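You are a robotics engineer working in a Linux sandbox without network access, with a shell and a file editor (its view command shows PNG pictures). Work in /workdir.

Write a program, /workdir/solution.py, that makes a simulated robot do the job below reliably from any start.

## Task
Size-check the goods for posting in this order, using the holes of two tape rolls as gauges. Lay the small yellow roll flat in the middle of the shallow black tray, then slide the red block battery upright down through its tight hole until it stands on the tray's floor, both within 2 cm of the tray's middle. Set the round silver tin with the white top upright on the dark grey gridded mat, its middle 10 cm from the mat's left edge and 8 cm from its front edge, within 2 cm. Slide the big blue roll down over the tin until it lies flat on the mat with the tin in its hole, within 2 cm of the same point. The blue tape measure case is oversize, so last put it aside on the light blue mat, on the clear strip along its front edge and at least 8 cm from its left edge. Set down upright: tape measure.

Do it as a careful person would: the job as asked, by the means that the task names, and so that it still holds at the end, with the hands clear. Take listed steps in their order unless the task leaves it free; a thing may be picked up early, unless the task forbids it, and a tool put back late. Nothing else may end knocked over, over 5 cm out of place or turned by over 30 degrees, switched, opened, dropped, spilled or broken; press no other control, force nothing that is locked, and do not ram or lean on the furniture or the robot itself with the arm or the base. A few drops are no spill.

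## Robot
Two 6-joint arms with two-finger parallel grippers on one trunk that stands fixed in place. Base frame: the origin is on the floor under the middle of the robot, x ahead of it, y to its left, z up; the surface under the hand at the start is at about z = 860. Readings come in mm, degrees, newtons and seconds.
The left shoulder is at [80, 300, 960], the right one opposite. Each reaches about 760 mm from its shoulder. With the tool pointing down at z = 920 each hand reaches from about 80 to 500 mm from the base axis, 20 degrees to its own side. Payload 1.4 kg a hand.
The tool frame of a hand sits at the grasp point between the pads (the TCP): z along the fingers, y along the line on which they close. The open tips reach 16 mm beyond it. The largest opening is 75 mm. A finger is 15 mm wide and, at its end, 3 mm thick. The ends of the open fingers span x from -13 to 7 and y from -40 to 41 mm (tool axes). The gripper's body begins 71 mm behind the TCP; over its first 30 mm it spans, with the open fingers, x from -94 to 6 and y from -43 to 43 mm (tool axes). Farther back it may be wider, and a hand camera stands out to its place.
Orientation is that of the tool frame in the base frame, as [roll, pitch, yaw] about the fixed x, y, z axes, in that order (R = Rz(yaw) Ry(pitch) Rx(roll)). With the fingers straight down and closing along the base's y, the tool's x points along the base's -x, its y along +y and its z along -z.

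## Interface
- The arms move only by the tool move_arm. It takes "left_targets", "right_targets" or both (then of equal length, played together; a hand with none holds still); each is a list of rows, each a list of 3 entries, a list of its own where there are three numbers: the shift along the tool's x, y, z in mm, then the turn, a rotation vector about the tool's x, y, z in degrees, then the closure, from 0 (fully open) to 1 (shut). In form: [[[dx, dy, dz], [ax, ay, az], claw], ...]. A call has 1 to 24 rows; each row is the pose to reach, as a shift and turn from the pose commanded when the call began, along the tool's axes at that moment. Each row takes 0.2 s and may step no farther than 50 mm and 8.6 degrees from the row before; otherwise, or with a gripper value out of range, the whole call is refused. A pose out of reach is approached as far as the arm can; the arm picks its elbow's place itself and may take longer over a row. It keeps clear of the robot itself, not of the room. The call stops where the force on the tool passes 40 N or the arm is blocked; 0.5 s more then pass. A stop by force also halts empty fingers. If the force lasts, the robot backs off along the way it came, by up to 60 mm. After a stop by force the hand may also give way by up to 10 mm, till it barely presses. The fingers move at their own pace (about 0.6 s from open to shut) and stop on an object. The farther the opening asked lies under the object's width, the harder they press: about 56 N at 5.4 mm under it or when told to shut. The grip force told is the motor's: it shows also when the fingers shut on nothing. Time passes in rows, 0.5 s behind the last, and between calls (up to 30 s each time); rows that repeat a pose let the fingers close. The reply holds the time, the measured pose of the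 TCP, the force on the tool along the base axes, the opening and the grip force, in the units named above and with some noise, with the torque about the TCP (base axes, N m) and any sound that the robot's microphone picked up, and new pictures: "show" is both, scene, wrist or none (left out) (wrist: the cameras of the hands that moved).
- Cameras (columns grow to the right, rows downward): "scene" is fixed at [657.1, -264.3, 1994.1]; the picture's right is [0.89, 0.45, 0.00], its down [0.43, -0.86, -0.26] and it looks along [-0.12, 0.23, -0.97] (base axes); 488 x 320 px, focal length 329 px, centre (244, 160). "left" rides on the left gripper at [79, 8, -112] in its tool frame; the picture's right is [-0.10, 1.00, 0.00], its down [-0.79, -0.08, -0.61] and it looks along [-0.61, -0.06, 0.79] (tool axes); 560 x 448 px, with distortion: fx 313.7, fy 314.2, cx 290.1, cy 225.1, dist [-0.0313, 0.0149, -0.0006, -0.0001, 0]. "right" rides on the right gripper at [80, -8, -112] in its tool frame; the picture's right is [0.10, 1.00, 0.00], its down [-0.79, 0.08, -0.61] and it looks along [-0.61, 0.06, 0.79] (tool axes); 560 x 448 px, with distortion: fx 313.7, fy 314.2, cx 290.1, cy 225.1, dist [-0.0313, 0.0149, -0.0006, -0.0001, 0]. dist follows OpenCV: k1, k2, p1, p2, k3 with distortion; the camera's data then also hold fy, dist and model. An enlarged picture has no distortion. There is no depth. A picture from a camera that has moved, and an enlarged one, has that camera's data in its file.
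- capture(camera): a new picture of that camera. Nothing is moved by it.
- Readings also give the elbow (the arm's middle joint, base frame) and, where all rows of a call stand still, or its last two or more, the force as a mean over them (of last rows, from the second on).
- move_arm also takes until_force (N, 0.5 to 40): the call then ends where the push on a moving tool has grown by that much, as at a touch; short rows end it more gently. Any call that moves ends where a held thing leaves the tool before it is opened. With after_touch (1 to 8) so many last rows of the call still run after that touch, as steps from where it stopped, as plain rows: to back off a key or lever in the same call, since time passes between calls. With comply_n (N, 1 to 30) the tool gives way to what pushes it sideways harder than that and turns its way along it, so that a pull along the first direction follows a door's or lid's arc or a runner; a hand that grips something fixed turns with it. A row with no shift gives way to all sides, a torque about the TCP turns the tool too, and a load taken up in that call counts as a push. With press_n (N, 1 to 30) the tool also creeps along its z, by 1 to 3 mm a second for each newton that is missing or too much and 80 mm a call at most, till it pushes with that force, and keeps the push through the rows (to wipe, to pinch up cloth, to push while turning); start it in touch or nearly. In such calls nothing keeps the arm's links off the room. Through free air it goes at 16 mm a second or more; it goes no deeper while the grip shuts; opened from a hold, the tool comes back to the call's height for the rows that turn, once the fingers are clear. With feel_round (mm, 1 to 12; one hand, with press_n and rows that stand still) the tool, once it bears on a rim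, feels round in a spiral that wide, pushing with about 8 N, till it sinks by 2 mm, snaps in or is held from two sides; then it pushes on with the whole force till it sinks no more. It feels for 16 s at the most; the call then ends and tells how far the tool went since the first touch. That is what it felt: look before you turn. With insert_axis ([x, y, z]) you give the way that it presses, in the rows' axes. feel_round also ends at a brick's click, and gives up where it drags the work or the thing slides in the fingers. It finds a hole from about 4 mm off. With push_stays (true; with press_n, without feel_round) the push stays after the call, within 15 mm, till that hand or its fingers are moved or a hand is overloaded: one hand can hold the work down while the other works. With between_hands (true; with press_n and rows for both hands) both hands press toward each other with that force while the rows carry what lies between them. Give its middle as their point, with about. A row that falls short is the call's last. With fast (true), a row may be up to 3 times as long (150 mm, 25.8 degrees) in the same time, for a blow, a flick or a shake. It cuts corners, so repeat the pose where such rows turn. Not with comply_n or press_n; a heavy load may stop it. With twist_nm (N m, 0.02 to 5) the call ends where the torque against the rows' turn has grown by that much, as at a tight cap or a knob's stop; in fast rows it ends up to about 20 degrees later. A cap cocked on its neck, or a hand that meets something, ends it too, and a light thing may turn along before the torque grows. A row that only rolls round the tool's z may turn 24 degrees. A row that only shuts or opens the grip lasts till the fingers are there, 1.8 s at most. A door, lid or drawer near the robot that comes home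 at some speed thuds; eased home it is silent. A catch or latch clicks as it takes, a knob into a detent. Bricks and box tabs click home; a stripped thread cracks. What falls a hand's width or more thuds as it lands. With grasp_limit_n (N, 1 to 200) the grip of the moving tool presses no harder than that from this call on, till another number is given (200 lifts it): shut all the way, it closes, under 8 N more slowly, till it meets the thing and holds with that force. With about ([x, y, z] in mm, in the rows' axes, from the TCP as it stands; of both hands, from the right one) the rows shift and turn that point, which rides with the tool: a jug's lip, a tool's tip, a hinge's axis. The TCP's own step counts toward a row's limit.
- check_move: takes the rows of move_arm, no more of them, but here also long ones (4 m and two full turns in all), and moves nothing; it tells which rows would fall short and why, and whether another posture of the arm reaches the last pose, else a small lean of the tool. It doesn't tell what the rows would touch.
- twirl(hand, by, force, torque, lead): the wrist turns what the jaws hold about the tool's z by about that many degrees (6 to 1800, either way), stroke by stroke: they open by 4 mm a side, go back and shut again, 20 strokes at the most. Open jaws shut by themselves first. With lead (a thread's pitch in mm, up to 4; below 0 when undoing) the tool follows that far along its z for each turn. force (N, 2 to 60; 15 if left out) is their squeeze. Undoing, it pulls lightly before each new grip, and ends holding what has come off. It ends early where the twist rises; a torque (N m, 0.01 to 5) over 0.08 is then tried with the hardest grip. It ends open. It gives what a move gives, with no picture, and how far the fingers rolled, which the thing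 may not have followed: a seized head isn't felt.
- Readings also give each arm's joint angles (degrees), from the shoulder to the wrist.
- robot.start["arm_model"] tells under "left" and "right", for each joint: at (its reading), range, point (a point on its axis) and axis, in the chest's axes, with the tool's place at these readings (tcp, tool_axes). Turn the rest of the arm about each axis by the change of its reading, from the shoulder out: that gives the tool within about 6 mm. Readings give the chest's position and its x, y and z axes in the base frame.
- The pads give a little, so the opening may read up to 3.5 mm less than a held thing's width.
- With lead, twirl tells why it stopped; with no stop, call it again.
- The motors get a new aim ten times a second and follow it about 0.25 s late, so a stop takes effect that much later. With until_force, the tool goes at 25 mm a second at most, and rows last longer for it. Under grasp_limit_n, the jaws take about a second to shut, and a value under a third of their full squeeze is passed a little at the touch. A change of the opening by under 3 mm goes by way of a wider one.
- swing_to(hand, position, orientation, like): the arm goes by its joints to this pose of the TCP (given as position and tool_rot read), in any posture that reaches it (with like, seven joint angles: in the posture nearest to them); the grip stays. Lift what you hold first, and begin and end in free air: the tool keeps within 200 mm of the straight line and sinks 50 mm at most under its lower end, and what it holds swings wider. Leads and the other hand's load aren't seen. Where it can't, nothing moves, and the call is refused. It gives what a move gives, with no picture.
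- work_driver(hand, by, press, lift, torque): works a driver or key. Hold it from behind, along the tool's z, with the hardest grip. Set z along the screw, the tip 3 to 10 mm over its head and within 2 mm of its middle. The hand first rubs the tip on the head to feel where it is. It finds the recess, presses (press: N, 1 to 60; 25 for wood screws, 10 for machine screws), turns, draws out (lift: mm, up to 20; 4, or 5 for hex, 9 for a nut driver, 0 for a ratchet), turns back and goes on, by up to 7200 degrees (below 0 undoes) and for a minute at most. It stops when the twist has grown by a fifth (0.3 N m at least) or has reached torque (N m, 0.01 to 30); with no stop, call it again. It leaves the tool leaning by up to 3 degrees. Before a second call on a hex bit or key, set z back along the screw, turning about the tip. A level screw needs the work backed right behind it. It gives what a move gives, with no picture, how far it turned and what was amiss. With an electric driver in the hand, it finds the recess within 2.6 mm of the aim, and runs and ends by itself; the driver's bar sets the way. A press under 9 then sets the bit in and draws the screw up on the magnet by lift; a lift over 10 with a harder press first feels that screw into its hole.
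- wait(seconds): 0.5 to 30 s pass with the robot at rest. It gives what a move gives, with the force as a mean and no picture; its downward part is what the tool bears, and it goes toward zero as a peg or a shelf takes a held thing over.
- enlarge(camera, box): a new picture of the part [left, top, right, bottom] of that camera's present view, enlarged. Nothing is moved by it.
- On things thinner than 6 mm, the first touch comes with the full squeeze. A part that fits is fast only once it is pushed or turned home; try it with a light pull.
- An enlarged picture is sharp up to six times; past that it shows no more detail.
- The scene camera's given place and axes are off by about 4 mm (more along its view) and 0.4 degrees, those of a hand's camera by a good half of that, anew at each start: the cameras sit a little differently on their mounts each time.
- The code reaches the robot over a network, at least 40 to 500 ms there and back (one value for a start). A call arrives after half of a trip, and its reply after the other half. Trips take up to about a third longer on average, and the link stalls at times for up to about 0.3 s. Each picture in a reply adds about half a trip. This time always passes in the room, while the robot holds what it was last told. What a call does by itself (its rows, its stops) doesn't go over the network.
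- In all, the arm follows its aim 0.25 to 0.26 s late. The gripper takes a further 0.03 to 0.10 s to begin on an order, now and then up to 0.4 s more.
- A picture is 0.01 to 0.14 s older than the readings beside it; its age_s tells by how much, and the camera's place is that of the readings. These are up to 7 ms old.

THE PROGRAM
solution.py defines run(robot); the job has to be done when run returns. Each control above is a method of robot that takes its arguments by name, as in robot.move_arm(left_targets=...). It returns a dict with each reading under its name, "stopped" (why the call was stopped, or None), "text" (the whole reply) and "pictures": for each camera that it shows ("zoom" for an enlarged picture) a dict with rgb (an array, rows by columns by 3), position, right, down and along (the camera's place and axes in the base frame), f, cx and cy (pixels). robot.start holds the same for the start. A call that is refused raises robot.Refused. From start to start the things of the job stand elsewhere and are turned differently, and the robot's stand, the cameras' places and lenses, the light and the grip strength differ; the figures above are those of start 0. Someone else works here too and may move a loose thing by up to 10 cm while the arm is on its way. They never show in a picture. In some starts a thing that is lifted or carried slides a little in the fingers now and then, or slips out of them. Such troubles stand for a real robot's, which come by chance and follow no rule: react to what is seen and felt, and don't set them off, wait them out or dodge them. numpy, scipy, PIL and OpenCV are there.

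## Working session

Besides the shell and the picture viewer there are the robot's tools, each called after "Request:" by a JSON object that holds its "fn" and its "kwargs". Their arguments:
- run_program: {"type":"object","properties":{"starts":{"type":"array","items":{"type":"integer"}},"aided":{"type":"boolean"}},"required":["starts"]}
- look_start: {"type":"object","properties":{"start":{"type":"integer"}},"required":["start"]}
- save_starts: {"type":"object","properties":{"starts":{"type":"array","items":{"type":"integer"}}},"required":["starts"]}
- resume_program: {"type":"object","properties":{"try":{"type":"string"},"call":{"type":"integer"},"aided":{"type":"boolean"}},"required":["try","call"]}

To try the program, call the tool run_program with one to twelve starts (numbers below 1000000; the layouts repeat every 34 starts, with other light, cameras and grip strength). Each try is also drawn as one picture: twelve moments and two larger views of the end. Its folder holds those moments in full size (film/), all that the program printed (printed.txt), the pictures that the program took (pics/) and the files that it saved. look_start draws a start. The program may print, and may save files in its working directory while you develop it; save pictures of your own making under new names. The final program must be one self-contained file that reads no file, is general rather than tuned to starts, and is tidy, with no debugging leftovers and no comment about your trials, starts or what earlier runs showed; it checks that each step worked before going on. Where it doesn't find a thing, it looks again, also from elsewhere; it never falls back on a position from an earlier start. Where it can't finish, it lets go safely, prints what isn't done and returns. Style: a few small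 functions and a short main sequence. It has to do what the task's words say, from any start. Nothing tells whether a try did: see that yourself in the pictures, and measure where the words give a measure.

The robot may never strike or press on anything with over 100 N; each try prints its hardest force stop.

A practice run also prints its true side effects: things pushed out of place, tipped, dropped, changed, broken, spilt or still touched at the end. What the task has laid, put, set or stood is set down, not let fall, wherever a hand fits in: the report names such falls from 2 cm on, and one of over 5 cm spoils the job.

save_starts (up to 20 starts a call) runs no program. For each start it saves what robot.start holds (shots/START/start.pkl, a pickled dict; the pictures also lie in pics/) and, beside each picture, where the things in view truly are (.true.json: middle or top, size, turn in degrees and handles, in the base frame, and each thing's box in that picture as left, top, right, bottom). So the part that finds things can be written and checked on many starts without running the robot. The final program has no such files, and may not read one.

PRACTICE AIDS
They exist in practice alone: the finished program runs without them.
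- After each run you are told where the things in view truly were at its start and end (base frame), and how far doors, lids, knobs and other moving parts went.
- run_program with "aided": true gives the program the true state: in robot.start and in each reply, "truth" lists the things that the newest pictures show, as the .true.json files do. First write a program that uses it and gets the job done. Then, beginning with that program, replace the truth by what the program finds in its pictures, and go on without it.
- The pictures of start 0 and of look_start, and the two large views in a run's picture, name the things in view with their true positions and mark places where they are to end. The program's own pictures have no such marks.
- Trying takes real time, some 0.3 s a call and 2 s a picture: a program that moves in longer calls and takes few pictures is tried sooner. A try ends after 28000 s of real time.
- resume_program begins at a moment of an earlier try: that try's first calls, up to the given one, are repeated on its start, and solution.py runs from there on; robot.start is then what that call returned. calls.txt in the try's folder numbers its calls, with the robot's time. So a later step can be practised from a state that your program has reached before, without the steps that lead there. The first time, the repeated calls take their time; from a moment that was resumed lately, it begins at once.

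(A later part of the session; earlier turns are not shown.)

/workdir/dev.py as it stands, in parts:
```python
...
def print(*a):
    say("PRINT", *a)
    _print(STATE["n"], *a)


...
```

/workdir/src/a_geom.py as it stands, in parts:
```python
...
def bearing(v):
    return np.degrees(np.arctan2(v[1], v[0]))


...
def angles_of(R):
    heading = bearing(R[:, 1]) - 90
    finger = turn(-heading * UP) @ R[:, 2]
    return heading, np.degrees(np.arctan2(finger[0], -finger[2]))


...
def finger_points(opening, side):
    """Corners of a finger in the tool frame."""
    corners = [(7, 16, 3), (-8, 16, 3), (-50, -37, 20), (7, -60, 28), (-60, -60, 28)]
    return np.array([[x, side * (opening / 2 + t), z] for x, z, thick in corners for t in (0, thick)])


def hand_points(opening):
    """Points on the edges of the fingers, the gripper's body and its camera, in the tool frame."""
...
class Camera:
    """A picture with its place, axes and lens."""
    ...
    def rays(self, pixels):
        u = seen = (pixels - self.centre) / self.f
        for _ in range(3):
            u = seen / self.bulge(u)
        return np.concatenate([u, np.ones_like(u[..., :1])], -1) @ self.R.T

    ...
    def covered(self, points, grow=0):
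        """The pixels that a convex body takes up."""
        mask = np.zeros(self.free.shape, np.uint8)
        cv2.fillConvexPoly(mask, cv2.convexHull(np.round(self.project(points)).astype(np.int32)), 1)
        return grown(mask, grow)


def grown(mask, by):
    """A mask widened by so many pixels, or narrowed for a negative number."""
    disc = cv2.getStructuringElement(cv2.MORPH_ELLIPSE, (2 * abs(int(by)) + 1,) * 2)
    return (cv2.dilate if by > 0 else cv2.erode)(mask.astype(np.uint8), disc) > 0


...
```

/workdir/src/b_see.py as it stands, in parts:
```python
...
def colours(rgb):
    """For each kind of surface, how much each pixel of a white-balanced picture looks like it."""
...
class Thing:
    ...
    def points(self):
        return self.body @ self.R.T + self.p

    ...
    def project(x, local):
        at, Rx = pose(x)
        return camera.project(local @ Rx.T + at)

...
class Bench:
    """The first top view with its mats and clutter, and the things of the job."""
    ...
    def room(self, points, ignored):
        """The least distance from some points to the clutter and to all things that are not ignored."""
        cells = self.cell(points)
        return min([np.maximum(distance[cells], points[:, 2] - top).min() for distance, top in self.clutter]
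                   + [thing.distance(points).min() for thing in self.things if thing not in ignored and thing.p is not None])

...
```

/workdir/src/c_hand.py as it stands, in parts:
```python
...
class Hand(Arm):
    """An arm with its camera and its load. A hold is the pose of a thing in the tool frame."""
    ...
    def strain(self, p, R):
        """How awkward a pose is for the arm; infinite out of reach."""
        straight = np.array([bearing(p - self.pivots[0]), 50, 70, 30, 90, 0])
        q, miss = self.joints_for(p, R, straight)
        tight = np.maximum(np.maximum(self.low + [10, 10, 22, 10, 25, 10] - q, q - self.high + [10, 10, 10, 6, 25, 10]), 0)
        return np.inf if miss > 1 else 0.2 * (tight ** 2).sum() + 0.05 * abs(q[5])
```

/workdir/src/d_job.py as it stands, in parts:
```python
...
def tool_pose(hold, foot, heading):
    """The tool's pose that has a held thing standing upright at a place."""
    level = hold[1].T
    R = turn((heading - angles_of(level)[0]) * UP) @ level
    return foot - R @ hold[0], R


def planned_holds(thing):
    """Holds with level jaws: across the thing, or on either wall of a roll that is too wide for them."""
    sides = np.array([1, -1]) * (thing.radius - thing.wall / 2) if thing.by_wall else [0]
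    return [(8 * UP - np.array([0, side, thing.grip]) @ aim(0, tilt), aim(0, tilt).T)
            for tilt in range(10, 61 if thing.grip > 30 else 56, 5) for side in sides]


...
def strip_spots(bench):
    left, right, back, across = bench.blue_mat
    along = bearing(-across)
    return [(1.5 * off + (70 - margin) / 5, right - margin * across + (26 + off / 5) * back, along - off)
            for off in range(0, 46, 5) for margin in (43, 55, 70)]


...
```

View /workdir/start0/pics/000_scene.png

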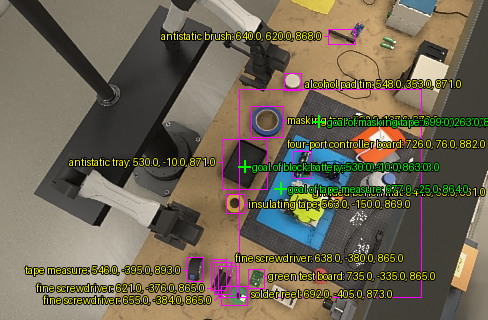

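```bash
cd /workdir; ls runs/009_start3 | head -100 | tr '\n' ' '; grep -v "    at\|locate" runs/009_start3/trace.txt | cut -c1-200 | head -120
```

```text
calls.txt d014_001.jpg d014_002.jpg d014_003.jpg d014_004.jpg d014_005.jpg d014_006.jpg d018_007.jpg d024_008.jpg d024_009.jpg d029_010.jpg d037_011.jpg d037_012.jpg d052_013.jpg d056_014.jpg d062_015.jpg d062_016.jpg d066_017.jpg d067_018.jpg d067_019.jpg d069_020.jpg d070_021.jpg d070_022.jpg d079_023.jpg d080_024.jpg d080_025.jpg d083_026.jpg d084_027.jpg d084_028.jpg d096_029.jpg d097_030.jpg d097_031.jpg d103_032.jpg d104_033.jpg d104_034.jpg d115_035.jpg d116_036.jpg d116_037.jpg d124_038.jpg d125_039.jpg d125_040.jpg d137_041.jpg d137_042.jpg d152_043.jpg d152_044.jpg d155_045.jpg d169_046.jpg d172_047.jpg d179_048.jpg d179_049.jpg d183_050.jpg d195_051.jpg d195_052.jpg d214_053.jpg d221_054.jpg d221_055.jpg d226_056.jpg d227_057.jpg d229_058.jpg d230_059.jpg d248_060.jpg d248_061.jpg d267_062.jpg d274_063.jpg d274_064.jpg d279_065.jpg d288_066.jpg d288_067.jpg d303_068.jpg film film.png log.pkl pics printed.txt solution.py trace.txt   14 find tray 1.00 [476.8 -59.4 860. ] 91 map-true [-3.2  0.6  0. ] yaw -90.0 tilt 0
  14 find yellow roll 1.00 [ 474.9 -184.7  860. ] 0 map-true [-2.1  0.3  0. ] yaw 169.0 tilt 0
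  14 find battery 0.98 [ 545.5 -255.9  860. ] 72 map-true [-1.5  1.1  0. ] yaw -108.0 tilt 0
  14 find tin 0.99 [504.8 290.7 860. ] 0 map-true [-7.2  0.7  0. ] yaw 0.0 tilt 0
  14 find blue roll 1.00 [467.1 139.9 860. ] 0 map-true [-5.9  0.9  0. ] yaw 4.0 tilt 0
  14 find tape measure 0.91 [ 486.2 -458.2  860. ] 49 map-true [ 1.2 -1.2  0. ] yaw 47.0 tilt 1
  14 plan yellow roll [(np.float64(10.0), 'r', 20, 76), (np.float64(10.0), 'r', 25, 61), (np.float64(11.0), 'r', 30, 61)]
  18 look right fix shift [ 1.1 -1.7  2.1] twist [ 1.2  0.2 -1.2]
  18 find yellow roll 0.93 [ 474.6 -184.2  860. ] 0 map-true [-2.4  0.8  0. ] yaw 169.0 tilt 0
  20 look right fix shift [ 1.4 -2.1  2. ] twist [ 1.3  0.2 -1.2]
  24 look right fix shift [ 0.9 -1.6  2. ] twist [ 1.2  0.1 -1.3]
  24   load foot [ 475.3 -182.9  858.4] map-true [ 2.3  1.1 -1.6] tilt 0
  24 find yellow roll 0.95 [ 471. -183.  860.] 0 map-true [-2.  1.  0.] yaw 169.0 tilt 0
  24 hold [ 5.7  4.1 20.2] up [-19.9   0.2 -53.7] width 60.7
  26 travel margin 8 foot height 33
  29 look right fix shift [-3.1 -2.7  1.7] twist [ 0.3 -1.  -0.9]
  29   load foot [473.9 -58.6 885.9] map-true [-3.1  1.4  1.9] tilt 3
  36 down 0.9
  37 look right fix shift [-3.4 -1.9  2.1] twist [ 0.3 -1.1 -1. ]
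  37   load foot [476.9 -58.1 864.2] map-true [-3.1  1.9  0.2] tilt 0
  37 look right NOFIX shift [-3.4 -1.9  2.1] twist [ 0.3 -1.1 -1. ]
  37   load foot [476.9 -58.1 864.2] map-true [-3.1  1.9  0.2] tilt 0
  52 find yellow roll 0.99 [476.1 -58.7 863. ] -60 map-true [-3.9  0.3 -1. ] yaw 109.0 tilt 0
  52 plan battery [(np.float64(4.0), 'r', 25, 72), (np.float64(5.0), 'r', 30, 72), (np.float64(8.0), 'r', 35, 72)]
  56 look right fix shift [ 2.4 -1.4  1.9] twist [ 1.   0.2 -1.2]
  56 find battery 0.86 [ 545.4 -255.6  860. ] 73 map-true [-1.6  1.4  0. ] yaw -108.0 tilt 0
  58 look right fix shift [ 2.  -1.7  1.4] twist [ 0.9  0.3 -1.2]
  62 look right fix shift [ 2.  -1.9  1.8] twist [ 1.   0.2 -1.3]
  62   load foot [ 547.8 -255.3  860.7] map-true [2.8 0.7 0.7] tilt 1
  62 find battery 0.91 [ 544.1 -254.4  860. ] 74 map-true [-0.9  1.6  0. ] yaw -107.0 tilt 1
  62 hold [15.7  3.8 41.1] up [-24.5  -0.6 -51.8] width 16.7
  63 travel margin 8 foot height 37
  66 look right fix shift [-2.4 -2.2  1.5] twist [ 0.6 -0.7 -1. ]
  66   load foot [472.  -57.  892.5] map-true [-2.   2.   0.5] tilt 1
  67 fit battery 0.94 [476.  -54.6 889.2] lean [-8.4 -5.8] map-true [ 2.   4.4 -2.8] tilt 1
  67 find yellow roll 0.84 [476.3 -58.3 863. ] -60 map-true [-3.7  0.7 -1. ] yaw 109.0 tilt 0
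  69 look right fix shift [-2.  -1.3  1.3] twist [ 0.7 -0.9 -0.9]
  69   load foot [476.9 -56.4 887.8] map-true [-2.1  1.6 -2.2] tilt 8
  70 fit battery 0.98 [475.8 -56.9 889.5] lean [0.7 0.6] map-true [-3.2  1.1 -0.5] tilt 8
  70 find yellow roll 0.94 [476.3 -58.4 863. ] -60 map-true [-3.7  0.6 -1. ] yaw 109.0 tilt 0
  78 down 15.9
  79 look right fix shift [-2.7  0.1  1.8] twist [ 0.7 -0.8 -1.1]
  79   load foot [476.5 -56.6 879.5] map-true [-2.5  1.4 -0.5] tilt 7
  80 fit battery 0.97 [474.4 -57.7 881.9] lean [-2.7 -2.1] map-true [-4.6  0.3  1.9] tilt 7
  80 find yellow roll 0.91 [476.2 -58.4 863. ] -60 map-true [-3.8  0.6 -1. ] yaw 109.0 tilt 0
  83 look right fix shift [-2.8  0.6  1.5] twist [ 0.6 -0.8 -1.2]
  83   load foot [476.6 -59.2 888.4] map-true [-6.4 -0.2  2.4] tilt 10
  84 fit battery 0.99 [477.6 -58.6 887.1] lean [0.5 0.1] map-true [-5.4  0.4  1.1] tilt 10
  84 find yellow roll 1.00 [476.2 -58.4 863. ] -60 map-true [-3.8  0.6 -1. ] yaw 109.0 tilt 0
  95 down 16.9
  96 look right fix shift [-1.8 -1.2  1.5] twist [ 0.7 -0.9 -0.9]
  96   load foot [477.3 -59.8 879.8] map-true [-4.7  0.2  0.8] tilt 9
  97 fit battery 0.96 [476.1 -60.3 881.9] lean [-2.2 -1.4] map-true [-5.9 -0.3  3.9] tilt 9
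  97 find yellow roll 0.91 [476.2 -58.4 863. ] -60 map-true [-3.8  0.6 -1. ] yaw 109.0 tilt 0
 103 look right fix shift [-1.1 -1.3  0.5] twist [ 0.8 -0.7 -0.9]
 103   load foot [475.7 -58.6 886.6] map-true [-6.3 -1.6  3.6] tilt 12
 104 fit battery 0.99 [476.4 -58.1 884.8] lean [1.7 1.2] map-true [-5.6 -1.1  1.8] tilt 12
 104 find yellow roll 0.99 [475.5 -58.9 863. ] -60 map-true [-3.5  1.1 -1. ] yaw 108.0 tilt 0
 114 down 15.8
 115 look right fix shift [-1.8 -1.1  1.6] twist [ 0.8 -0.9 -1. ]
 115   load foot [475.3 -58.2 879.9] map-true [-4.7 -0.2  1.9] tilt 10
 116 fit battery 0.98 [474.4 -58.8 881.9] lean [-1.9 -1.2] map-true [-5.6 -0.8  3.9] tilt 10
 116 find yellow roll 0.93 [475.5 -58.8 863. ] -60 map-true [-3.5  1.2 -1. ] yaw 108.0 tilt 0
 124 look right fix shift [-1.8 -0.5  1. ] twist [ 0.7 -0.7 -0.9]
 124   load foot [477.4 -57.5 887.5] map-true [-6.6 -1.5  4.5] tilt 12
 125 fit battery 1.00 [478.5 -56.9 885.3] lean [1.  0.8] map-true [-5.5 -0.9  2.3] tilt 12
 125 find yellow roll 1.00 [475. -59. 863.] -60 map-true [-4.  1. -1.] yaw 108.0 tilt 0
 136 down 1.7
 137 look right fix shift [-1.8 -1.3  1.5] twist [ 0.7 -0.8 -0.9]
 137   load foot [475.1 -58.1 865.2] map-true [-4.9 -0.1  1.2] tilt 10
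 137 look right NOFIX shift [-1.8 -1.3  1.5] twist [ 0.7 -0.8 -0.9]
 137   load foot [475.1 -58.1 865.2] map-true [-4.9 -0.1  1.2] tilt 10
 152 find yellow roll 1.00 [473.6 -59.3 863. ] -60 map-true [-4.4  0.7 -1. ] yaw 109.0 tilt 0
 152 find battery 0.74 [475.7 -59.2 863. ] 37 map-true [-2.3  0.8 -1. ] yaw -153.0 tilt 0
 152 plan tin [(np.float64(5.0), 'l', 35, -1), (np.float64(8.0), 'l', 40, -1), (np.float64(13.0), 'l', 45, -1)]
 155 look left fix shift [-8.4  1.6 -9.4] twist [ 0.1  3.  -2.6]
 155 find tin 0.86 [520.5 347.9 860. ] 0 map-true [-9.5 -0.1  0. ] yaw 4.0 tilt 0
 155 PRINT the tin is not where it was
 169 find tin 1.00 [522. 349. 860.] 0 map-true [-8.  1.  0.] yaw 4.0 tilt 0
 169 plan tin [(np.float64(5.0), 'l', 35, 6), (np.float64(8.0), 'l', 40, 6), (np.float64(13.0), 'l', 45, 6)]
 172 look left fix shift [ -8.1   0.8 -10.2] twist [ 0.2  3.  -2.7]
 172 find tin 0.96 [519.5 347.6 860. ] 0 map-true [-10.5  -0.4   0. ] yaw 4.0 tilt 0
 174 look left fix shift [ -8.4   0.6 -10.1] twist [ 0.3  3.1 -2.7]
 179 look left fix shift [ -8.3   0.4 -10.4] twist [ 0.2  3.  -2.7]
 179   load foot [520.3 347.2 858.6] map-true [-9.7  1.2 -1.4] tilt 0
 179 find tin 0.57 [519.5 345.7 860. ] 0 map-true [-10.5  -0.3   0. ] yaw 4.0 tilt 0
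 179 hold [ 8.9 -1.4 19. ] up [-32.9  -0.  -46.9] width 57.8
 181 travel margin 8 foot height 21
 183 look left fix shift [ -7.4   5.5 -12. ] twist [-0.   3.3 -2.5]
 183   load foot [643.5 220.3 882.9] map-true [-9.5  1.3 -0.1] tilt 0
 194 down 0.1
 195 look left fix shift [ -7.5   4.7 -11.8] twist [ 0.1  3.2 -2.4]
 195   load foot [643.  213.6 862.2] map-true [-10.    1.6   0.2] tilt 1
 195 look left NOFIX shift [ -7.5   4.7 -11.8] twist [ 0.1  3.2 -2.4]
 195   load foot [643.  213.6 862.2] map-true [-10.    1.6   0.2] tilt 1
 210 plan blue roll [(np.float64(5.0), 'l', 35, -21), (np.float64(5.0), 'l', 35, -21), (np.float64(8.0), 'l', 30, -21)]
 214 look left fix shift [ -5.3   7.3 -11.5] twist [-0.6  3.1 -2. ]
 214 find blue roll 0.81 [467.6 139.8 860. ] 0 map-true [-5.4  0.8  0. ] yaw 4.0 tilt 0
 218 look left fix shift [ -5.2   7.6 -12.4] twist [-0.6  3.3 -1.9]
 221 look left fix shift [ -5.4   7.2 -11.5] twist [-0.6  3.  -2. ]
 221   load foot [468.6 138.8 859.1] map-true [-6.4  1.8 -0.9] tilt 0
 221 find blue roll 0.76 [469.8 138.2 860. ] 0 map-true [-5.2  1.2  0. ] yaw 2.0 tilt 0
 221 hold [11.  46.9 26.1] up [-33.3  -0.1 -46.7] width 17.4
 223 travel margin 8 foot height 36
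 226 look left fix shift [ -7.3   2.8 -12.5] twist [-0.2  3.4 -2.1]
 226   load foot [641.1 209.1 902.1] map-true [-5.9  2.1  0.1] tilt 1
 227 fit blue roll 0.93 [641.  209.4 901.3] lean [0.1 0.3] map-true [-6.   2.4  0.3] tilt 1
 229 look left fix shift [ -7.8   2.9 -12.3] twist [-0.2  3.4 -2.1]
 229   load foot [640.9 210.3 888. ] map-true [-6.1  2.3 -0. ] tilt 0
 230 fit blue roll 0.99 [641.  210.4 887.9] lean [0.3 0.2] map-true [-6.   2.4 -0.1] tilt 0
 247 down -0.6
 248 look left fix shift [ -7.    4.  -12.5] twist [-0.2  3.4 -2.2]
 248   load foot [643.7 212.3 861.3] map-true [-5.3  2.3 -0.7] tilt 1
 248 look left NOFIX shift [ -7.    4.  -12.5] twist [-0.2  3.4 -2.2]
 248   load foot [643.7 212.3 861.3] map-true [-5.3  2.3 -0.7] tilt 1
 263 plan tape measure [(np.float64(93.0), 'r', 45, 48), (np.float64(99.0), 'r', 50, 48), (np.float64(105.0), 'r', 55, 48)]
 267 look right fix shift [ 1.5 -5.9  0.9] twist [ 0.6 -0.2 -1.2]
 267 find tape measure 0.64 [ 486.1 -455.1  860. ] 49 map-true [1.1 1.9 0. ] yaw 47.0 tilt 1
 270 look right fix shift [ 1.5 -3.4  0.2] twist [ 0.1 -0.1 -1.5]
 274 look right fix shift [ 1.2 -2.9  0.8] twist [ 0.2 -0.2 -1.5]
```

```bash
cd /workdir; cat sheet.py; python3 sheet.py 009_start3 56 70 3; grep -v "locate" runs/009_start3/trace.txt | sed -n '/^  5[2-9]/,/^  79/p' | cut -c1-200
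```

```text
import sys,glob,cv2,numpy as np
run=sys.argv[1]; lo,hi=int(sys.argv[2]),int(sys.argv[3]); n=int(sys.argv[4]) if len(sys.argv)>4 else 4
F=[f for f in sorted(glob.glob(f'runs/{run}*/d*.jpg')) if lo<=int(f.split('/')[-1][1:4])<=hi]
w=1400//n; h=w*4//5
V=[cv2.resize(cv2.imread(f),(w,h),interpolation=cv2.INTER_AREA) for f in F][:n*5]
V+=[V[0]*0]*(-len(V)%n)
cv2.imwrite('v/a.png',np.vstack([np.hstack(V[i:i+n]) for i in range(0,len(V),n)]))
  52 find yellow roll 0.99 [476.1 -58.7 863. ] -60 map-true [-3.9  0.3 -1. ] yaw 109.0 tilt 0
  52 plan battery [(np.float64(4.0), 'r', 25, 72), (np.float64(5.0), 'r', 30, 72), (np.float64(8.0), 'r', 35, 72)]
  55     at [ 543.4 -269.7  955.8] [72.  25.2] err [ 2.  -1.1  3. ] [ 0.1 -0.3  0.1] F [1.9, -0.3, -0.1] w 74.4 J3 36
  56 look right fix shift [ 2.4 -1.4  1.9] twist [ 1.   0.2 -1.2]
  56 find battery 0.86 [ 545.4 -255.6  860. ] 73 map-true [-1.6  1.4  0. ] yaw -108.0 tilt 0
  57     at [ 542.4 -259.5  932. ] [73.2 25.1] err [-2.  -0.7 -2.8] [ 0.1  0.  -0. ] F [8.9, -1.2, 2.6] w 74.4 J3 48
  58 look right fix shift [ 2.  -1.7  1.4] twist [ 0.9  0.3 -1.2]
  59     at [ 543.3 -258.6  933.7] [73.2 25.1] err [-1.1  0.3  2.9] [ 0.  -0.2 -0. ] F [-5.3, -0.3, -1.0] w 74.4 J3 47
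  60     at [ 546.2 -258.5  903.6] [73.2 25.2] err [1.8 0.4 0.3] [ 0.  -0.6 -0. ] F [2.3, -0.8, 1.1] w 74.4 J3 55
  62 look right fix shift [ 2.  -1.9  1.8] twist [ 1.   0.2 -1.3]
  62   load foot [ 547.8 -255.3  860.7] map-true [2.8 0.7 0.7] tilt 1
  62 find battery 0.91 [ 544.1 -254.4  860. ] 74 map-true [-0.9  1.6  0. ] yaw -107.0 tilt 1
  62 hold [15.7  3.8 41.1] up [-24.5  -0.6 -51.8] width 16.7
  63     at [ 547.9 -258.1  924.9] [73.3 25.4] err [1.6 0.5 1. ] [ 0.  -0.3 -0. ] F [-10.8, -0.9, -4.4] w 16.7 J3 49
  63 travel margin 8 foot height 37
  64     at [ 549.  -257.9  941.9] [73.4 25.5] err [1.1 0.2 1. ] [ 0.  -0.3  0.2] F [5.0, 0.0, 1.8] w 16.7 J3 43
  65     at [474.8 -62.4 936.6] [30.2 25.6] err [-0.1  0.8 -0.3] [ 0.5 -0.1  0.1] F [4.4, 2.2, 0.3] w 16.7 J3 75
  66 look right fix shift [-2.4 -2.2  1.5] twist [ 0.6 -0.7 -1. ]
  66   load foot [472.  -57.  892.5] map-true [-2.   2.   0.5] tilt 1
  67 fit battery 0.94 [476.  -54.6 889.2] lean [-8.4 -5.8] map-true [ 2.   4.4 -2.8] tilt 1
  67 find yellow roll 0.84 [476.3 -58.3 863. ] -60 map-true [-3.7  0.7 -1. ] yaw 109.0 tilt 0
  68     at [477.2 -60.4 936.1] [30.1 16.7] err [-0.4  1.   1.1] [-0.1 -0.5  0. ] F [-5.8, -3.3, -3.0] w 16.7 J3 50
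  69 look right fix shift [-2.  -1.3  1.3] twist [ 0.7 -0.9 -0.9]
  69   load foot [476.9 -56.4 887.8] map-true [-2.1  1.6 -2.2] tilt 8
  70 fit battery 0.98 [475.8 -56.9 889.5] lean [0.7 0.6] map-true [-3.2  1.1 -0.5] tilt 8
  70 find yellow roll 0.94 [476.3 -58.4 863. ] -60 map-true [-3.7  0.6 -1. ] yaw 109.0 tilt 0
  71     at [476.8 -61.5 926.5] [30.2 17.1] err [-0.7  0.  -5.4] [-0.4  0.6  0.1] F [7.9, 4.2, 1.2] w 16.7 J3 54
  72     at [478.  -61.  933.1] [30.1 18.1] err [0.5 0.5 1.2] [ 0.1 -0.3 -0. ] F [9.4, 6.1, 0.4] w 16.7 J3 54
  73     at [477.6 -60.9 930.6] [30.2 17.9] err [0.1 0.6 0.5] [ 0.  -0.1  0.1] F [10.1, 4.8, 2.9] w 16.7 J3 54
  74     at [478.1 -61.  929.6] [30.2 18. ] err [0.6 0.5 2. ] [ 0.1 -0.2  0.1] F [3.0, 1.9, 1.7] w 16.7 J3 55
  75     at [477.7 -61.5 926.1] [30.2 17.9] err [ 0.2  0.  -0.5] [ 0.  -0.1  0.1] F [5.1, 3.5, 1.0] w 16.7 J3 56
  76     at [477.8 -61.4 925.7] [30.  18.1] err [0.3 0.1 2.6] [ 0.1 -0.3 -0.1] F [6.0, 3.5, 3.8] w 16.7 J3 56
  77     at [478.  -61.4 925.5] [30.1 18.2] err [0.5 0.1 2.8] [ 0.2 -0.4 -0. ] F [-1.7, -1.0, 0.8] w 16.7 J3 57
  78     at [478.  -61.3 925.3] [30.1 18.2] err [0.5 0.2 2.8] [ 0.3 -0.3  0. ] F [-1.7, -1.1, 2.5] w 16.7 J3 57
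  78 down 15.9
  79 look right fix shift [-2.7  0.1  1.8] twist [ 0.7 -0.8 -1.1]
```

View /workdir/v/a.png

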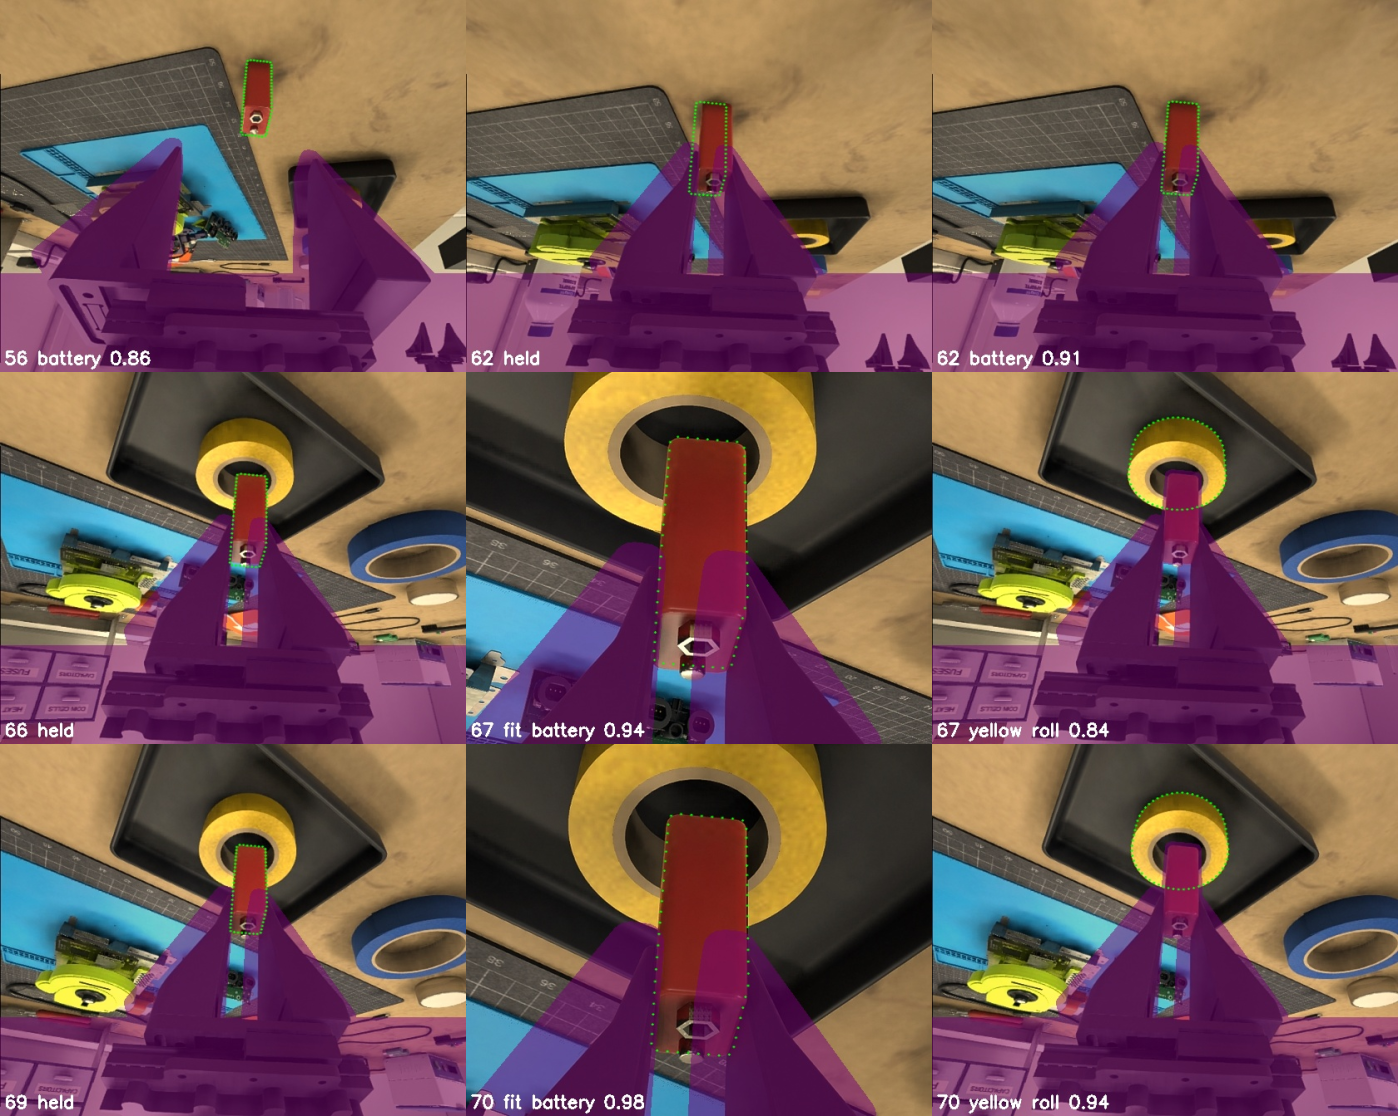

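```bash
cd /workdir; cat > off.py <<'E'
"""offline harness: rebuild Bench and hands from a run's log"""
import pickle,glob,numpy as np,sys,types
def module(quiet=True):
    m=types.ModuleType('S'); m.trace=lambda *a:None
    exec(compile("\n\n".join(open(f"src/{n}.py").read() for n in("a_geom","b_see","c_hand","d_job")),'S','exec'),m.__dict__)
    return m
def log(run): return pickle.load(open(glob.glob(f'runs/{run}*/log.pkl')[0],'rb'))
class Replay:
    def __init__(s,L,k=0):
        s.start=L[0][3]; s.L=[e for e in L if e[0] in('capture','enlarge')]; s.i=k
    def nxt(s,**kw):
        s.i+=1; return s.L[s.i-1][3]
    capture=enlarge=nxt
def setup(S,run):
    L=log(run); r=Replay(L); b=S.Bench(r); H=[S.Hand(r,'left'),S.Hand(r,'right')]
    for h in H: h.bench=b
    return L,b,H
np.set_printoptions(suppress=True,precision=1,linewidth=170)
E
cat > t7.py <<'E'
from off import *
import cv2
S=module()
V=[]
for run in ('009_start0','009_start3'):
    L,b,H=setup(S,run); h=H[1]; case=b.case
    print(run,case.p,S.bearing(case.R[:,0]), h.low,h.high)
    for hold in S.planned_holds(case)[6:]:
        out=[]
        for cost,foot,heading in S.strip_spots(b)[::3]:
            p,R=S.tool_pose(hold,foot,heading)
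            out.append("%d:%.0f/%.0f/%.0f"%(heading,max(h.strain(p,R),h.strain(p+35*S.UP,R)),b.room(S.hand_points(case.release)@R.T+p,[case]),b.room((case.body@hold[1].T+hold[0])@R.T+p,[case])))
        print(round(S.angles_of(hold[1].T)[1]),*out)
    im=np.clip(b.view.rgb,0,255).astype(np.uint8)[:,:,::-1].copy()
    m=b.clutter[0][0]==0; im[m&~S.grown(m,-1)]=(0,0,255)
    m=b.clutter[1][0]==0; im[m&~S.grown(m,-1)]=(255,0,255)
    V.append(im[50:480])
cv2.imwrite('v/a.png',np.vstack(V))
E
python3 t7.py
```

```text
009_start0 [ 543.  -389.6  860. ] 112.39826169315681 [-145.  -85.   14.  -85.   12. -115.] [170. 115. 172.  86. 168. 115.]
40 91:inf/9/10 86:inf/12/7 81:inf/15/5 76:inf/17/3 71:inf/20/0 66:inf/22/0 61:inf/25/0 56:inf/27/1 51:inf/30/3 46:inf/32/6
45 91:inf/10/10 86:inf/12/7 81:inf/15/5 76:inf/17/3 71:inf/20/0 66:inf/22/0 61:inf/25/0 56:inf/27/1 51:inf/30/3 46:inf/32/6
50 91:inf/10/10 86:inf/12/7 81:inf/15/5 76:inf/17/3 71:inf/20/0 66:inf/22/0 61:inf/25/0 56:inf/27/1 51:inf/30/3 46:inf/32/6
55 91:inf/10/10 86:inf/13/7 81:inf/15/5 76:inf/18/3 71:inf/20/0 66:inf/22/0 61:inf/25/0 56:inf/28/1 51:22/30/3 46:1/32/6
60 91:inf/10/10 86:inf/13/7 81:inf/15/5 76:inf/18/3 71:inf/21/0 66:inf/22/0 61:inf/25/0 56:1/28/1 51:1/30/3 46:1/31/6
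009_start3 [ 486.2 -458.2  860. ] 48.975836133795745 [-145.  -85.   14.  -85.   12. -115.] [170. 115. 172.  86. 168. 115.]
40 91:inf/10/13 86:inf/13/10 81:inf/15/7 76:inf/18/5 71:inf/21/2 66:inf/23/0 61:inf/26/0 56:inf/27/1 51:25/27/4 46:2/27/6
45 91:inf/10/13 86:inf/13/10 81:inf/15/7 76:inf/18/5 71:inf/21/2 66:inf/23/0 61:28/16/0 56:2/15/1 51:2/15/4 46:2/15/6
50 91:inf/10/13 86:inf/13/10 81:inf/15/7 76:inf/18/5 71:inf/21/2 66:10/23/0 61:2/17/0 56:2/12/1 51:2/9/4 46:1/6/6
55 91:inf/10/13 86:inf/13/10 81:inf/15/7 76:inf/18/5 71:19/21/2 66:2/23/0 61:2/17/0 56:2/12/1 51:2/8/4 46:1/6/6
60 91:inf/10/13 86:inf/13/10 81:inf/16/7 76:inf/18/5 71:3/21/2 66:2/23/0 61:2/15/0 56:2/10/1 51:1/7/4 46:1/4/6
```

View /workdir/v/a.png

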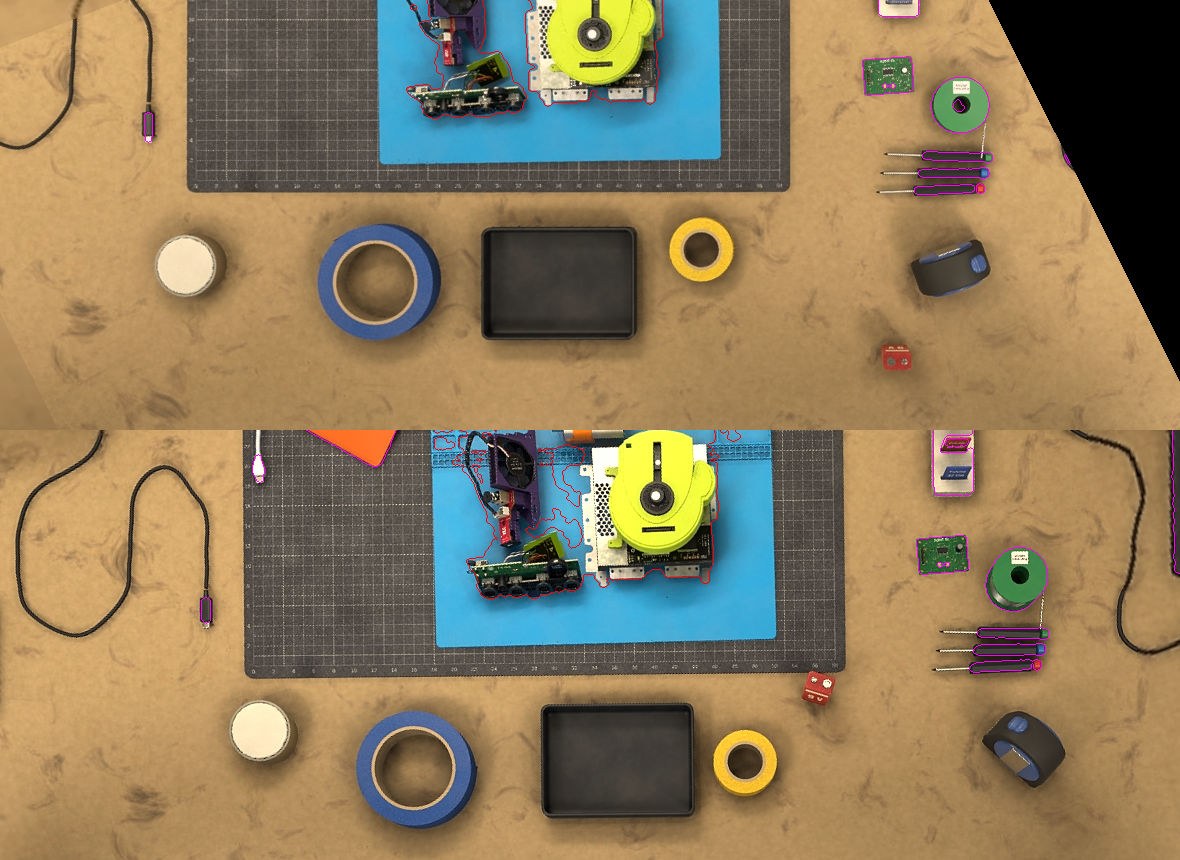

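```bash
cd /workdir; cat > t8.py <<'E'
from off import *
import cv2
S=module()
for run in ('009_start0','009_start1','009_start2','009_start3'):
    L,b,H=setup(S,run); v=b.view
    m=v.covered(b.case.points(),-4); dark=S.colours(v.rgb)['dark']>0.5
    g=cv2.medianBlur(v.rgb,5)
    mat=(b.levels==S.GREY_MAT)&b.flat; mat[:150]=False
    t=v.covered(b.tray.points(),-10)
    print(run,'case',np.percentile(g[m&dark],[10,50,90],axis=0).round().tolist(),'mat',np.percentile(g[mat],[2,10,50,90],axis=0).round().tolist(),'tray',np.median(g[t],axis=0))
E
python3 t8.py; grep -n "STOP" runs/008_start0/trace.txt | cut -c1-250; grep -A3 STOP runs/008_start0/trace.txt | cut -c1-200 | head; grep "find tape" runs/008_start0/trace.txt; cat runs/008_start0/printed.txt | tail -30 | cut -c1-250
```

```text
009_start0 case [[54.0, 49.0, 40.0], [71.0, 65.0, 55.0], [80.0, 78.0, 95.0]] mat [[71.0, 69.0, 62.0], [77.0, 72.0, 66.0], [84.0, 78.0, 71.0], [93.0, 87.0, 80.0]] tray [59.5 56.1 50.9]
009_start1 case [[46.0, 42.0, 34.0], [59.0, 55.0, 47.0], [70.0, 79.0, 97.0]] mat [[44.0, 41.0, 31.0], [70.0, 71.0, 63.0], [82.0, 78.0, 72.0], [90.0, 87.0, 79.0]] tray [63.2 61.1 55. ]
009_start2 case [[54.0, 48.0, 39.0], [66.0, 61.0, 52.0], [81.0, 78.0, 90.0]] mat [[67.0, 65.0, 59.0], [73.0, 68.0, 62.0], [79.0, 73.0, 67.0], [85.0, 80.0, 74.0]] tray [61.2 57.8 52.4]
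009_start3 case [[50.0, 45.0, 38.0], [62.0, 57.0, 49.0], [74.0, 84.0, 103.0]] mat [[70.0, 67.0, 61.0], [78.0, 73.0, 67.0], [88.0, 82.0, 75.0], [97.0, 90.0, 83.0]] tray [65.  61.5 55.5]
115:  88 STOP stopped in row 8 (left hand): the held thing left the tool; the commanded pose is now the measured one | ['clock: 140.1', 'stopped in row 8 (left hand): the held thing left the tool; the commanded pose is now the measured one']
224: 172 STOP stopped in row 11 (right hand): the held thing left the tool; the commanded pose is now the measured one | ['clock: 261.6', 'stopped in row 11 (right hand): the held thing left the tool; the commanded pose is now the measured one']
  88 STOP stopped in row 8 (left hand): the held thing left the tool; the commanded pose is now the measured one | ['clock: 140.1', 'stopped in row 8 (left hand): the held thing left the tool; the com
  88 PRINT the left arm was stopped: stopped in row 8 (left hand): the held thing left the tool; the commanded pose is now the measured one
  89     at [687.8 273.7 908.5] [-2.3 45.4] err [ 1.5 -0.2  8.5] [ 0.2 -0.6  0.2] lag [ 0.1  0.8  1.  -0.6 -0.1 -0.3] F [-10.2, 0.5, -0.2] w 0.0 J3 40
  90   locate 368 / 383 [-0.6 -0.5 -0.8  0.1  0.2 -0.1]
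--
 172 STOP stopped in row 11 (right hand): the held thing left the tool; the commanded pose is now the measured one | ['clock: 261.6', 'stopped in row 11 (right hand): the held thing left the tool; the
 172 PRINT the right arm was stopped: stopped in row 11 (right hand): the held thing left the tool; the commanded pose is now the measured one
 173     at [ 678.7 -131.3  924.2] [45.4 54.4] err [ 3.  -2.  -1.7] [-0.1  0.5 -0.6] lag [ 0.4 -2.1  3.  -1.8 -0.6 -0.6] F [14.7, 1.3, 1.1] w 0.0 J3 42
 174   locate 208 / 235 [ 4.5  5.3 -0.9 -1.4  0.6 -0.7]
  13 find tape measure 0.77 [ 543.  -389.6  860. ] 112 map-true [-3.   5.4  0. ] yaw -71.0 tilt 1
 159 find tape measure 0.74 [ 545.6 -388.8  860. ] 109 map-true [-0.4  6.2  0. ] yaw -71.0 tilt 1
 166 find tape measure 0.74 [ 541.7 -381.5  860. ] 109 map-true [-4.3 13.5  0. ] yaw -71.0 tilt 1
 170 find tape measure 0.76 [ 545.  -388.3  860. ] 110 map-true [-1.   6.7  0. ] yaw -71.0 tilt 1
 199 find tape measure 0.67 [ 532.4 -342.   860. ] 122 map-true [-3.6  4.   0. ] yaw -63.0 tilt 1
88 the left arm was stopped: stopped in row 8 (left hand): the held thing left the tool; the commanded pose is now the measured one
172 the right arm was stopped: stopped in row 11 (right hand): the held thing left the tool; the commanded pose is now the measured one
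calls 199 clock 299.6 cpu 26
```

```bash
cd /workdir; cat > t9.py <<'E'
from off import *
import cv2,os
S=module()
V=[]
for k in (0,1,2,3,4,5):
    st=pickle.load(open(f'shots/{k}/start.pkl','rb'))
    row=[]
    for side in('left','right'):
        c=S.Camera(st['pictures'][side]); p=np.array(st[side+'_position']); R=S.Rotation.from_euler('xyz',st[side+'_tool_rot'],degrees=True).as_matrix()
        for s in(-1,1):
            f=S.finger_points(st[side+'_width'],s)@R.T+p
            U=c.project(f); t=U[:4].mean(0).astype(int)
            im=cv2.resize(st['pictures'][side]['rgb'][t[1]-25:t[1]+35,t[0]-40:t[0]+40,::-1],None,fx=4,fy=4,interpolation=cv2.INTER_CUBIC)
            cv2.polylines(im,[cv2.convexHull(((U-t+[40,25]+0.5)*4).astype(np.int32))],True,(0,255,0))
            row.append(im)
    V.append(np.hstack(row))
cv2.imwrite('v/a.png',np.vstack(V[:5]))
E
python3 t9.py; grep -h " hold " runs/009*/trace.txt
```

```text
  24 hold [ 3.9  0.2 19.8] up [-28.1   0.2 -49.9] width 61.1
  60 hold [19.3  0.5 38. ] up [-28.9   0.  -49.5] width 16.7
  22 hold [ 6.9  0.1 22.6] up [-24.1  -0.3 -52. ] width 59.6
  57 hold [12.   0.  39.2] up [-19.7   0.2 -53.8] width 16.6
  24 hold [ 7.7 -0.4 19.8] up [-28.6  -0.  -49.7] width 60.7
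  58 hold [18.2  0.  37.8] up [-29.   -0.1 -49.4] width 25.5
  24 hold [ 5.7  4.1 20.2] up [-19.9   0.2 -53.7] width 60.7
  62 hold [15.7  3.8 41.1] up [-24.5  -0.6 -51.8] width 16.7
 179 hold [ 8.9 -1.4 19. ] up [-32.9  -0.  -46.9] width 57.8
 221 hold [11.  46.9 26.1] up [-33.3  -0.1 -46.7] width 17.4
 274 hold [32.6  5.  39.1] up [-40.8  -0.6 -40.2] width 32.0
```

View /workdir/v/a.png

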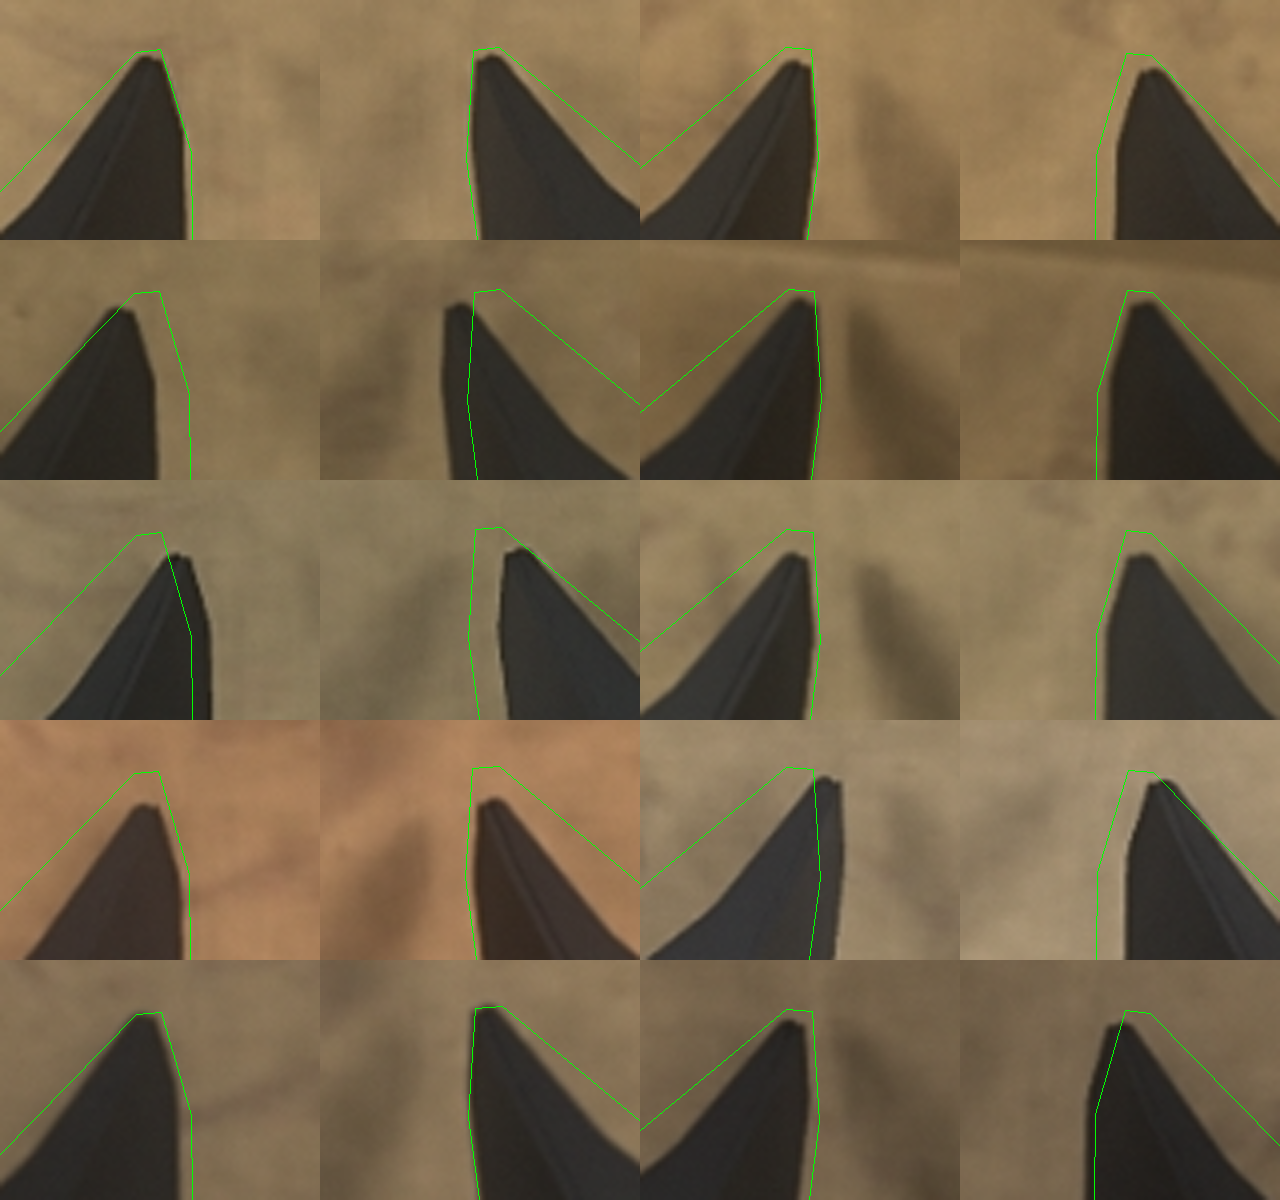

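```bash
cd /workdir; cat > t9.py <<'E'
from off import *
import cv2,os
S=module()
def tips(c,p,R,w):
    out=[]
    for s in(-1,1):
        tip=p+R@[5.5,s*(w/2+1.5),15]
        u,v=c.project(tip).astype(int)
        g=c.rgb[v-22:v+26,u-24:u+25,:2].sum(-1)
        dark=S.grown(S.grown(g<(np.median(g[:8])+np.percentile(g,5))/2,-1),1)
        n,lab=cv2.connectedComponents(dark.astype(np.uint8))
        k=np.bincount(lab[-1][lab[-1]>0]).argmax()
        rows,cols=np.nonzero(lab==k)
        top=rows<rows.min()+4
        px=np.array([u-24+cols[top].mean(),v-22+rows.min()-0.5])
        ray=c.rays(px)@R; o=(c.p-p)@R
        out.append(o+ray*(16-o[2])/ray[2])
    return np.array(out)
A={'left':[],'right':[]}
for k in range(26):
    if not os.path.exists(f'shots/{k}/start.pkl'): continue
    st=pickle.load(open(f'shots/{k}/start.pkl','rb'))
    for side in('left','right'):
        c=S.Camera(st['pictures'][side]); p=np.array(st[side+'_position']); R=S.Rotation.from_euler('xyz',st[side+'_tool_rot'],degrees=True).as_matrix()
        t=tips(c,p,R,st[side+'_width'])
        A[side].append([k,*t.mean(0)[:2],t[1,1]-t[0,1]-st[side+'_width'],t[1,0]-t[0,0]])
for s in A:
    a=np.array(A[s]); print(s); print(a.T); print(a.mean(0),a.std(0))
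E
python3 t9.py
```

```text
left
[[ 0.   1.   2.   3.   4.   5.   6.   7.   8.   9.  11.  12.  14.  15.  16.  17.  18.  19.  20.  21.  22.  23.  24.  25. ]
 [ 6.2  5.4  4.2  2.7  7.4  4.9  3.3  6.6  5.2  7.9  4.3  6.6  7.3  6.3  9.   5.5  4.4  6.   4.8  2.2  3.7  4.7  1.6  5.8]
 [ 0.2 -3.5  3.2 -0.1 -0.5  0.2  1.3 -1.8 -1.  -1.7  1.4  2.2  1.6  0.1 -1.3 -0.7  0.5  0.1  1.3 -0.4  3.3  1.   0.5 -3. ]
 [ 4.   4.   4.3  5.7  3.5  7.1  4.9  4.6  4.4  3.4  3.   2.   3.2  4.8  4.6  2.9  5.7  3.   2.7  3.8  7.5  3.7  4.3  1.6]
 [-0.3  0.4 -0.2 -0.1  0.2  0.2 -0.1  0.5  0.8  0.3  0.   0.5 -0.1  0.3  0.2 -0.5 -0.4  0.4  0.1  0.   0.   0.2  0.7  0.2]]
[12.6  5.2  0.1  4.1  0.1] [7.8 1.8 1.7 1.4 0.3]
right
[[ 0.   1.   2.   3.   4.   5.   6.   7.   8.   9.  11.  12.  14.  15.  16.  17.  18.  19.  20.  21.  22.  23.  24.  25. ]
 [ 5.4  5.5  4.3  6.2  5.4  4.   6.1  6.   5.4  7.7  6.4  3.7  5.1  7.9  6.2  4.4  1.7  4.6  3.2  1.2  4.9  5.6  5.8  7.7]
 [ 0.8  0.4 -0.   2.9 -1.5 -0.3  1.4 -0.8 -0.6  0.5 -0.3 -0.2  2.3 -1.2 -3.2  2.4 -0.   0.6 -1.6 -2.6  0.6  2.7  1.4 -2.5]
 [ 5.8  4.4  5.1  3.4  2.9  3.9  2.5  2.5  2.7  2.2  1.6  3.1  1.8  2.2  5.7  5.   3.1  6.5  4.8  4.9  4.1  5.1  4.   2.3]
 [-0.2 -0.3  0.2 -0.2 -0.4  0.2  0.1  0.3 -0.5 -0.3  0.7  0.1 -0.4 -0.4 -0.1 -0.3 -0.9 -0.1 -0.4  0.1 -0.4 -0.   0.2 -0.3]]
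[12.6  5.2  0.   3.7 -0.1] [7.8 1.6 1.6 1.4 0.3]
```

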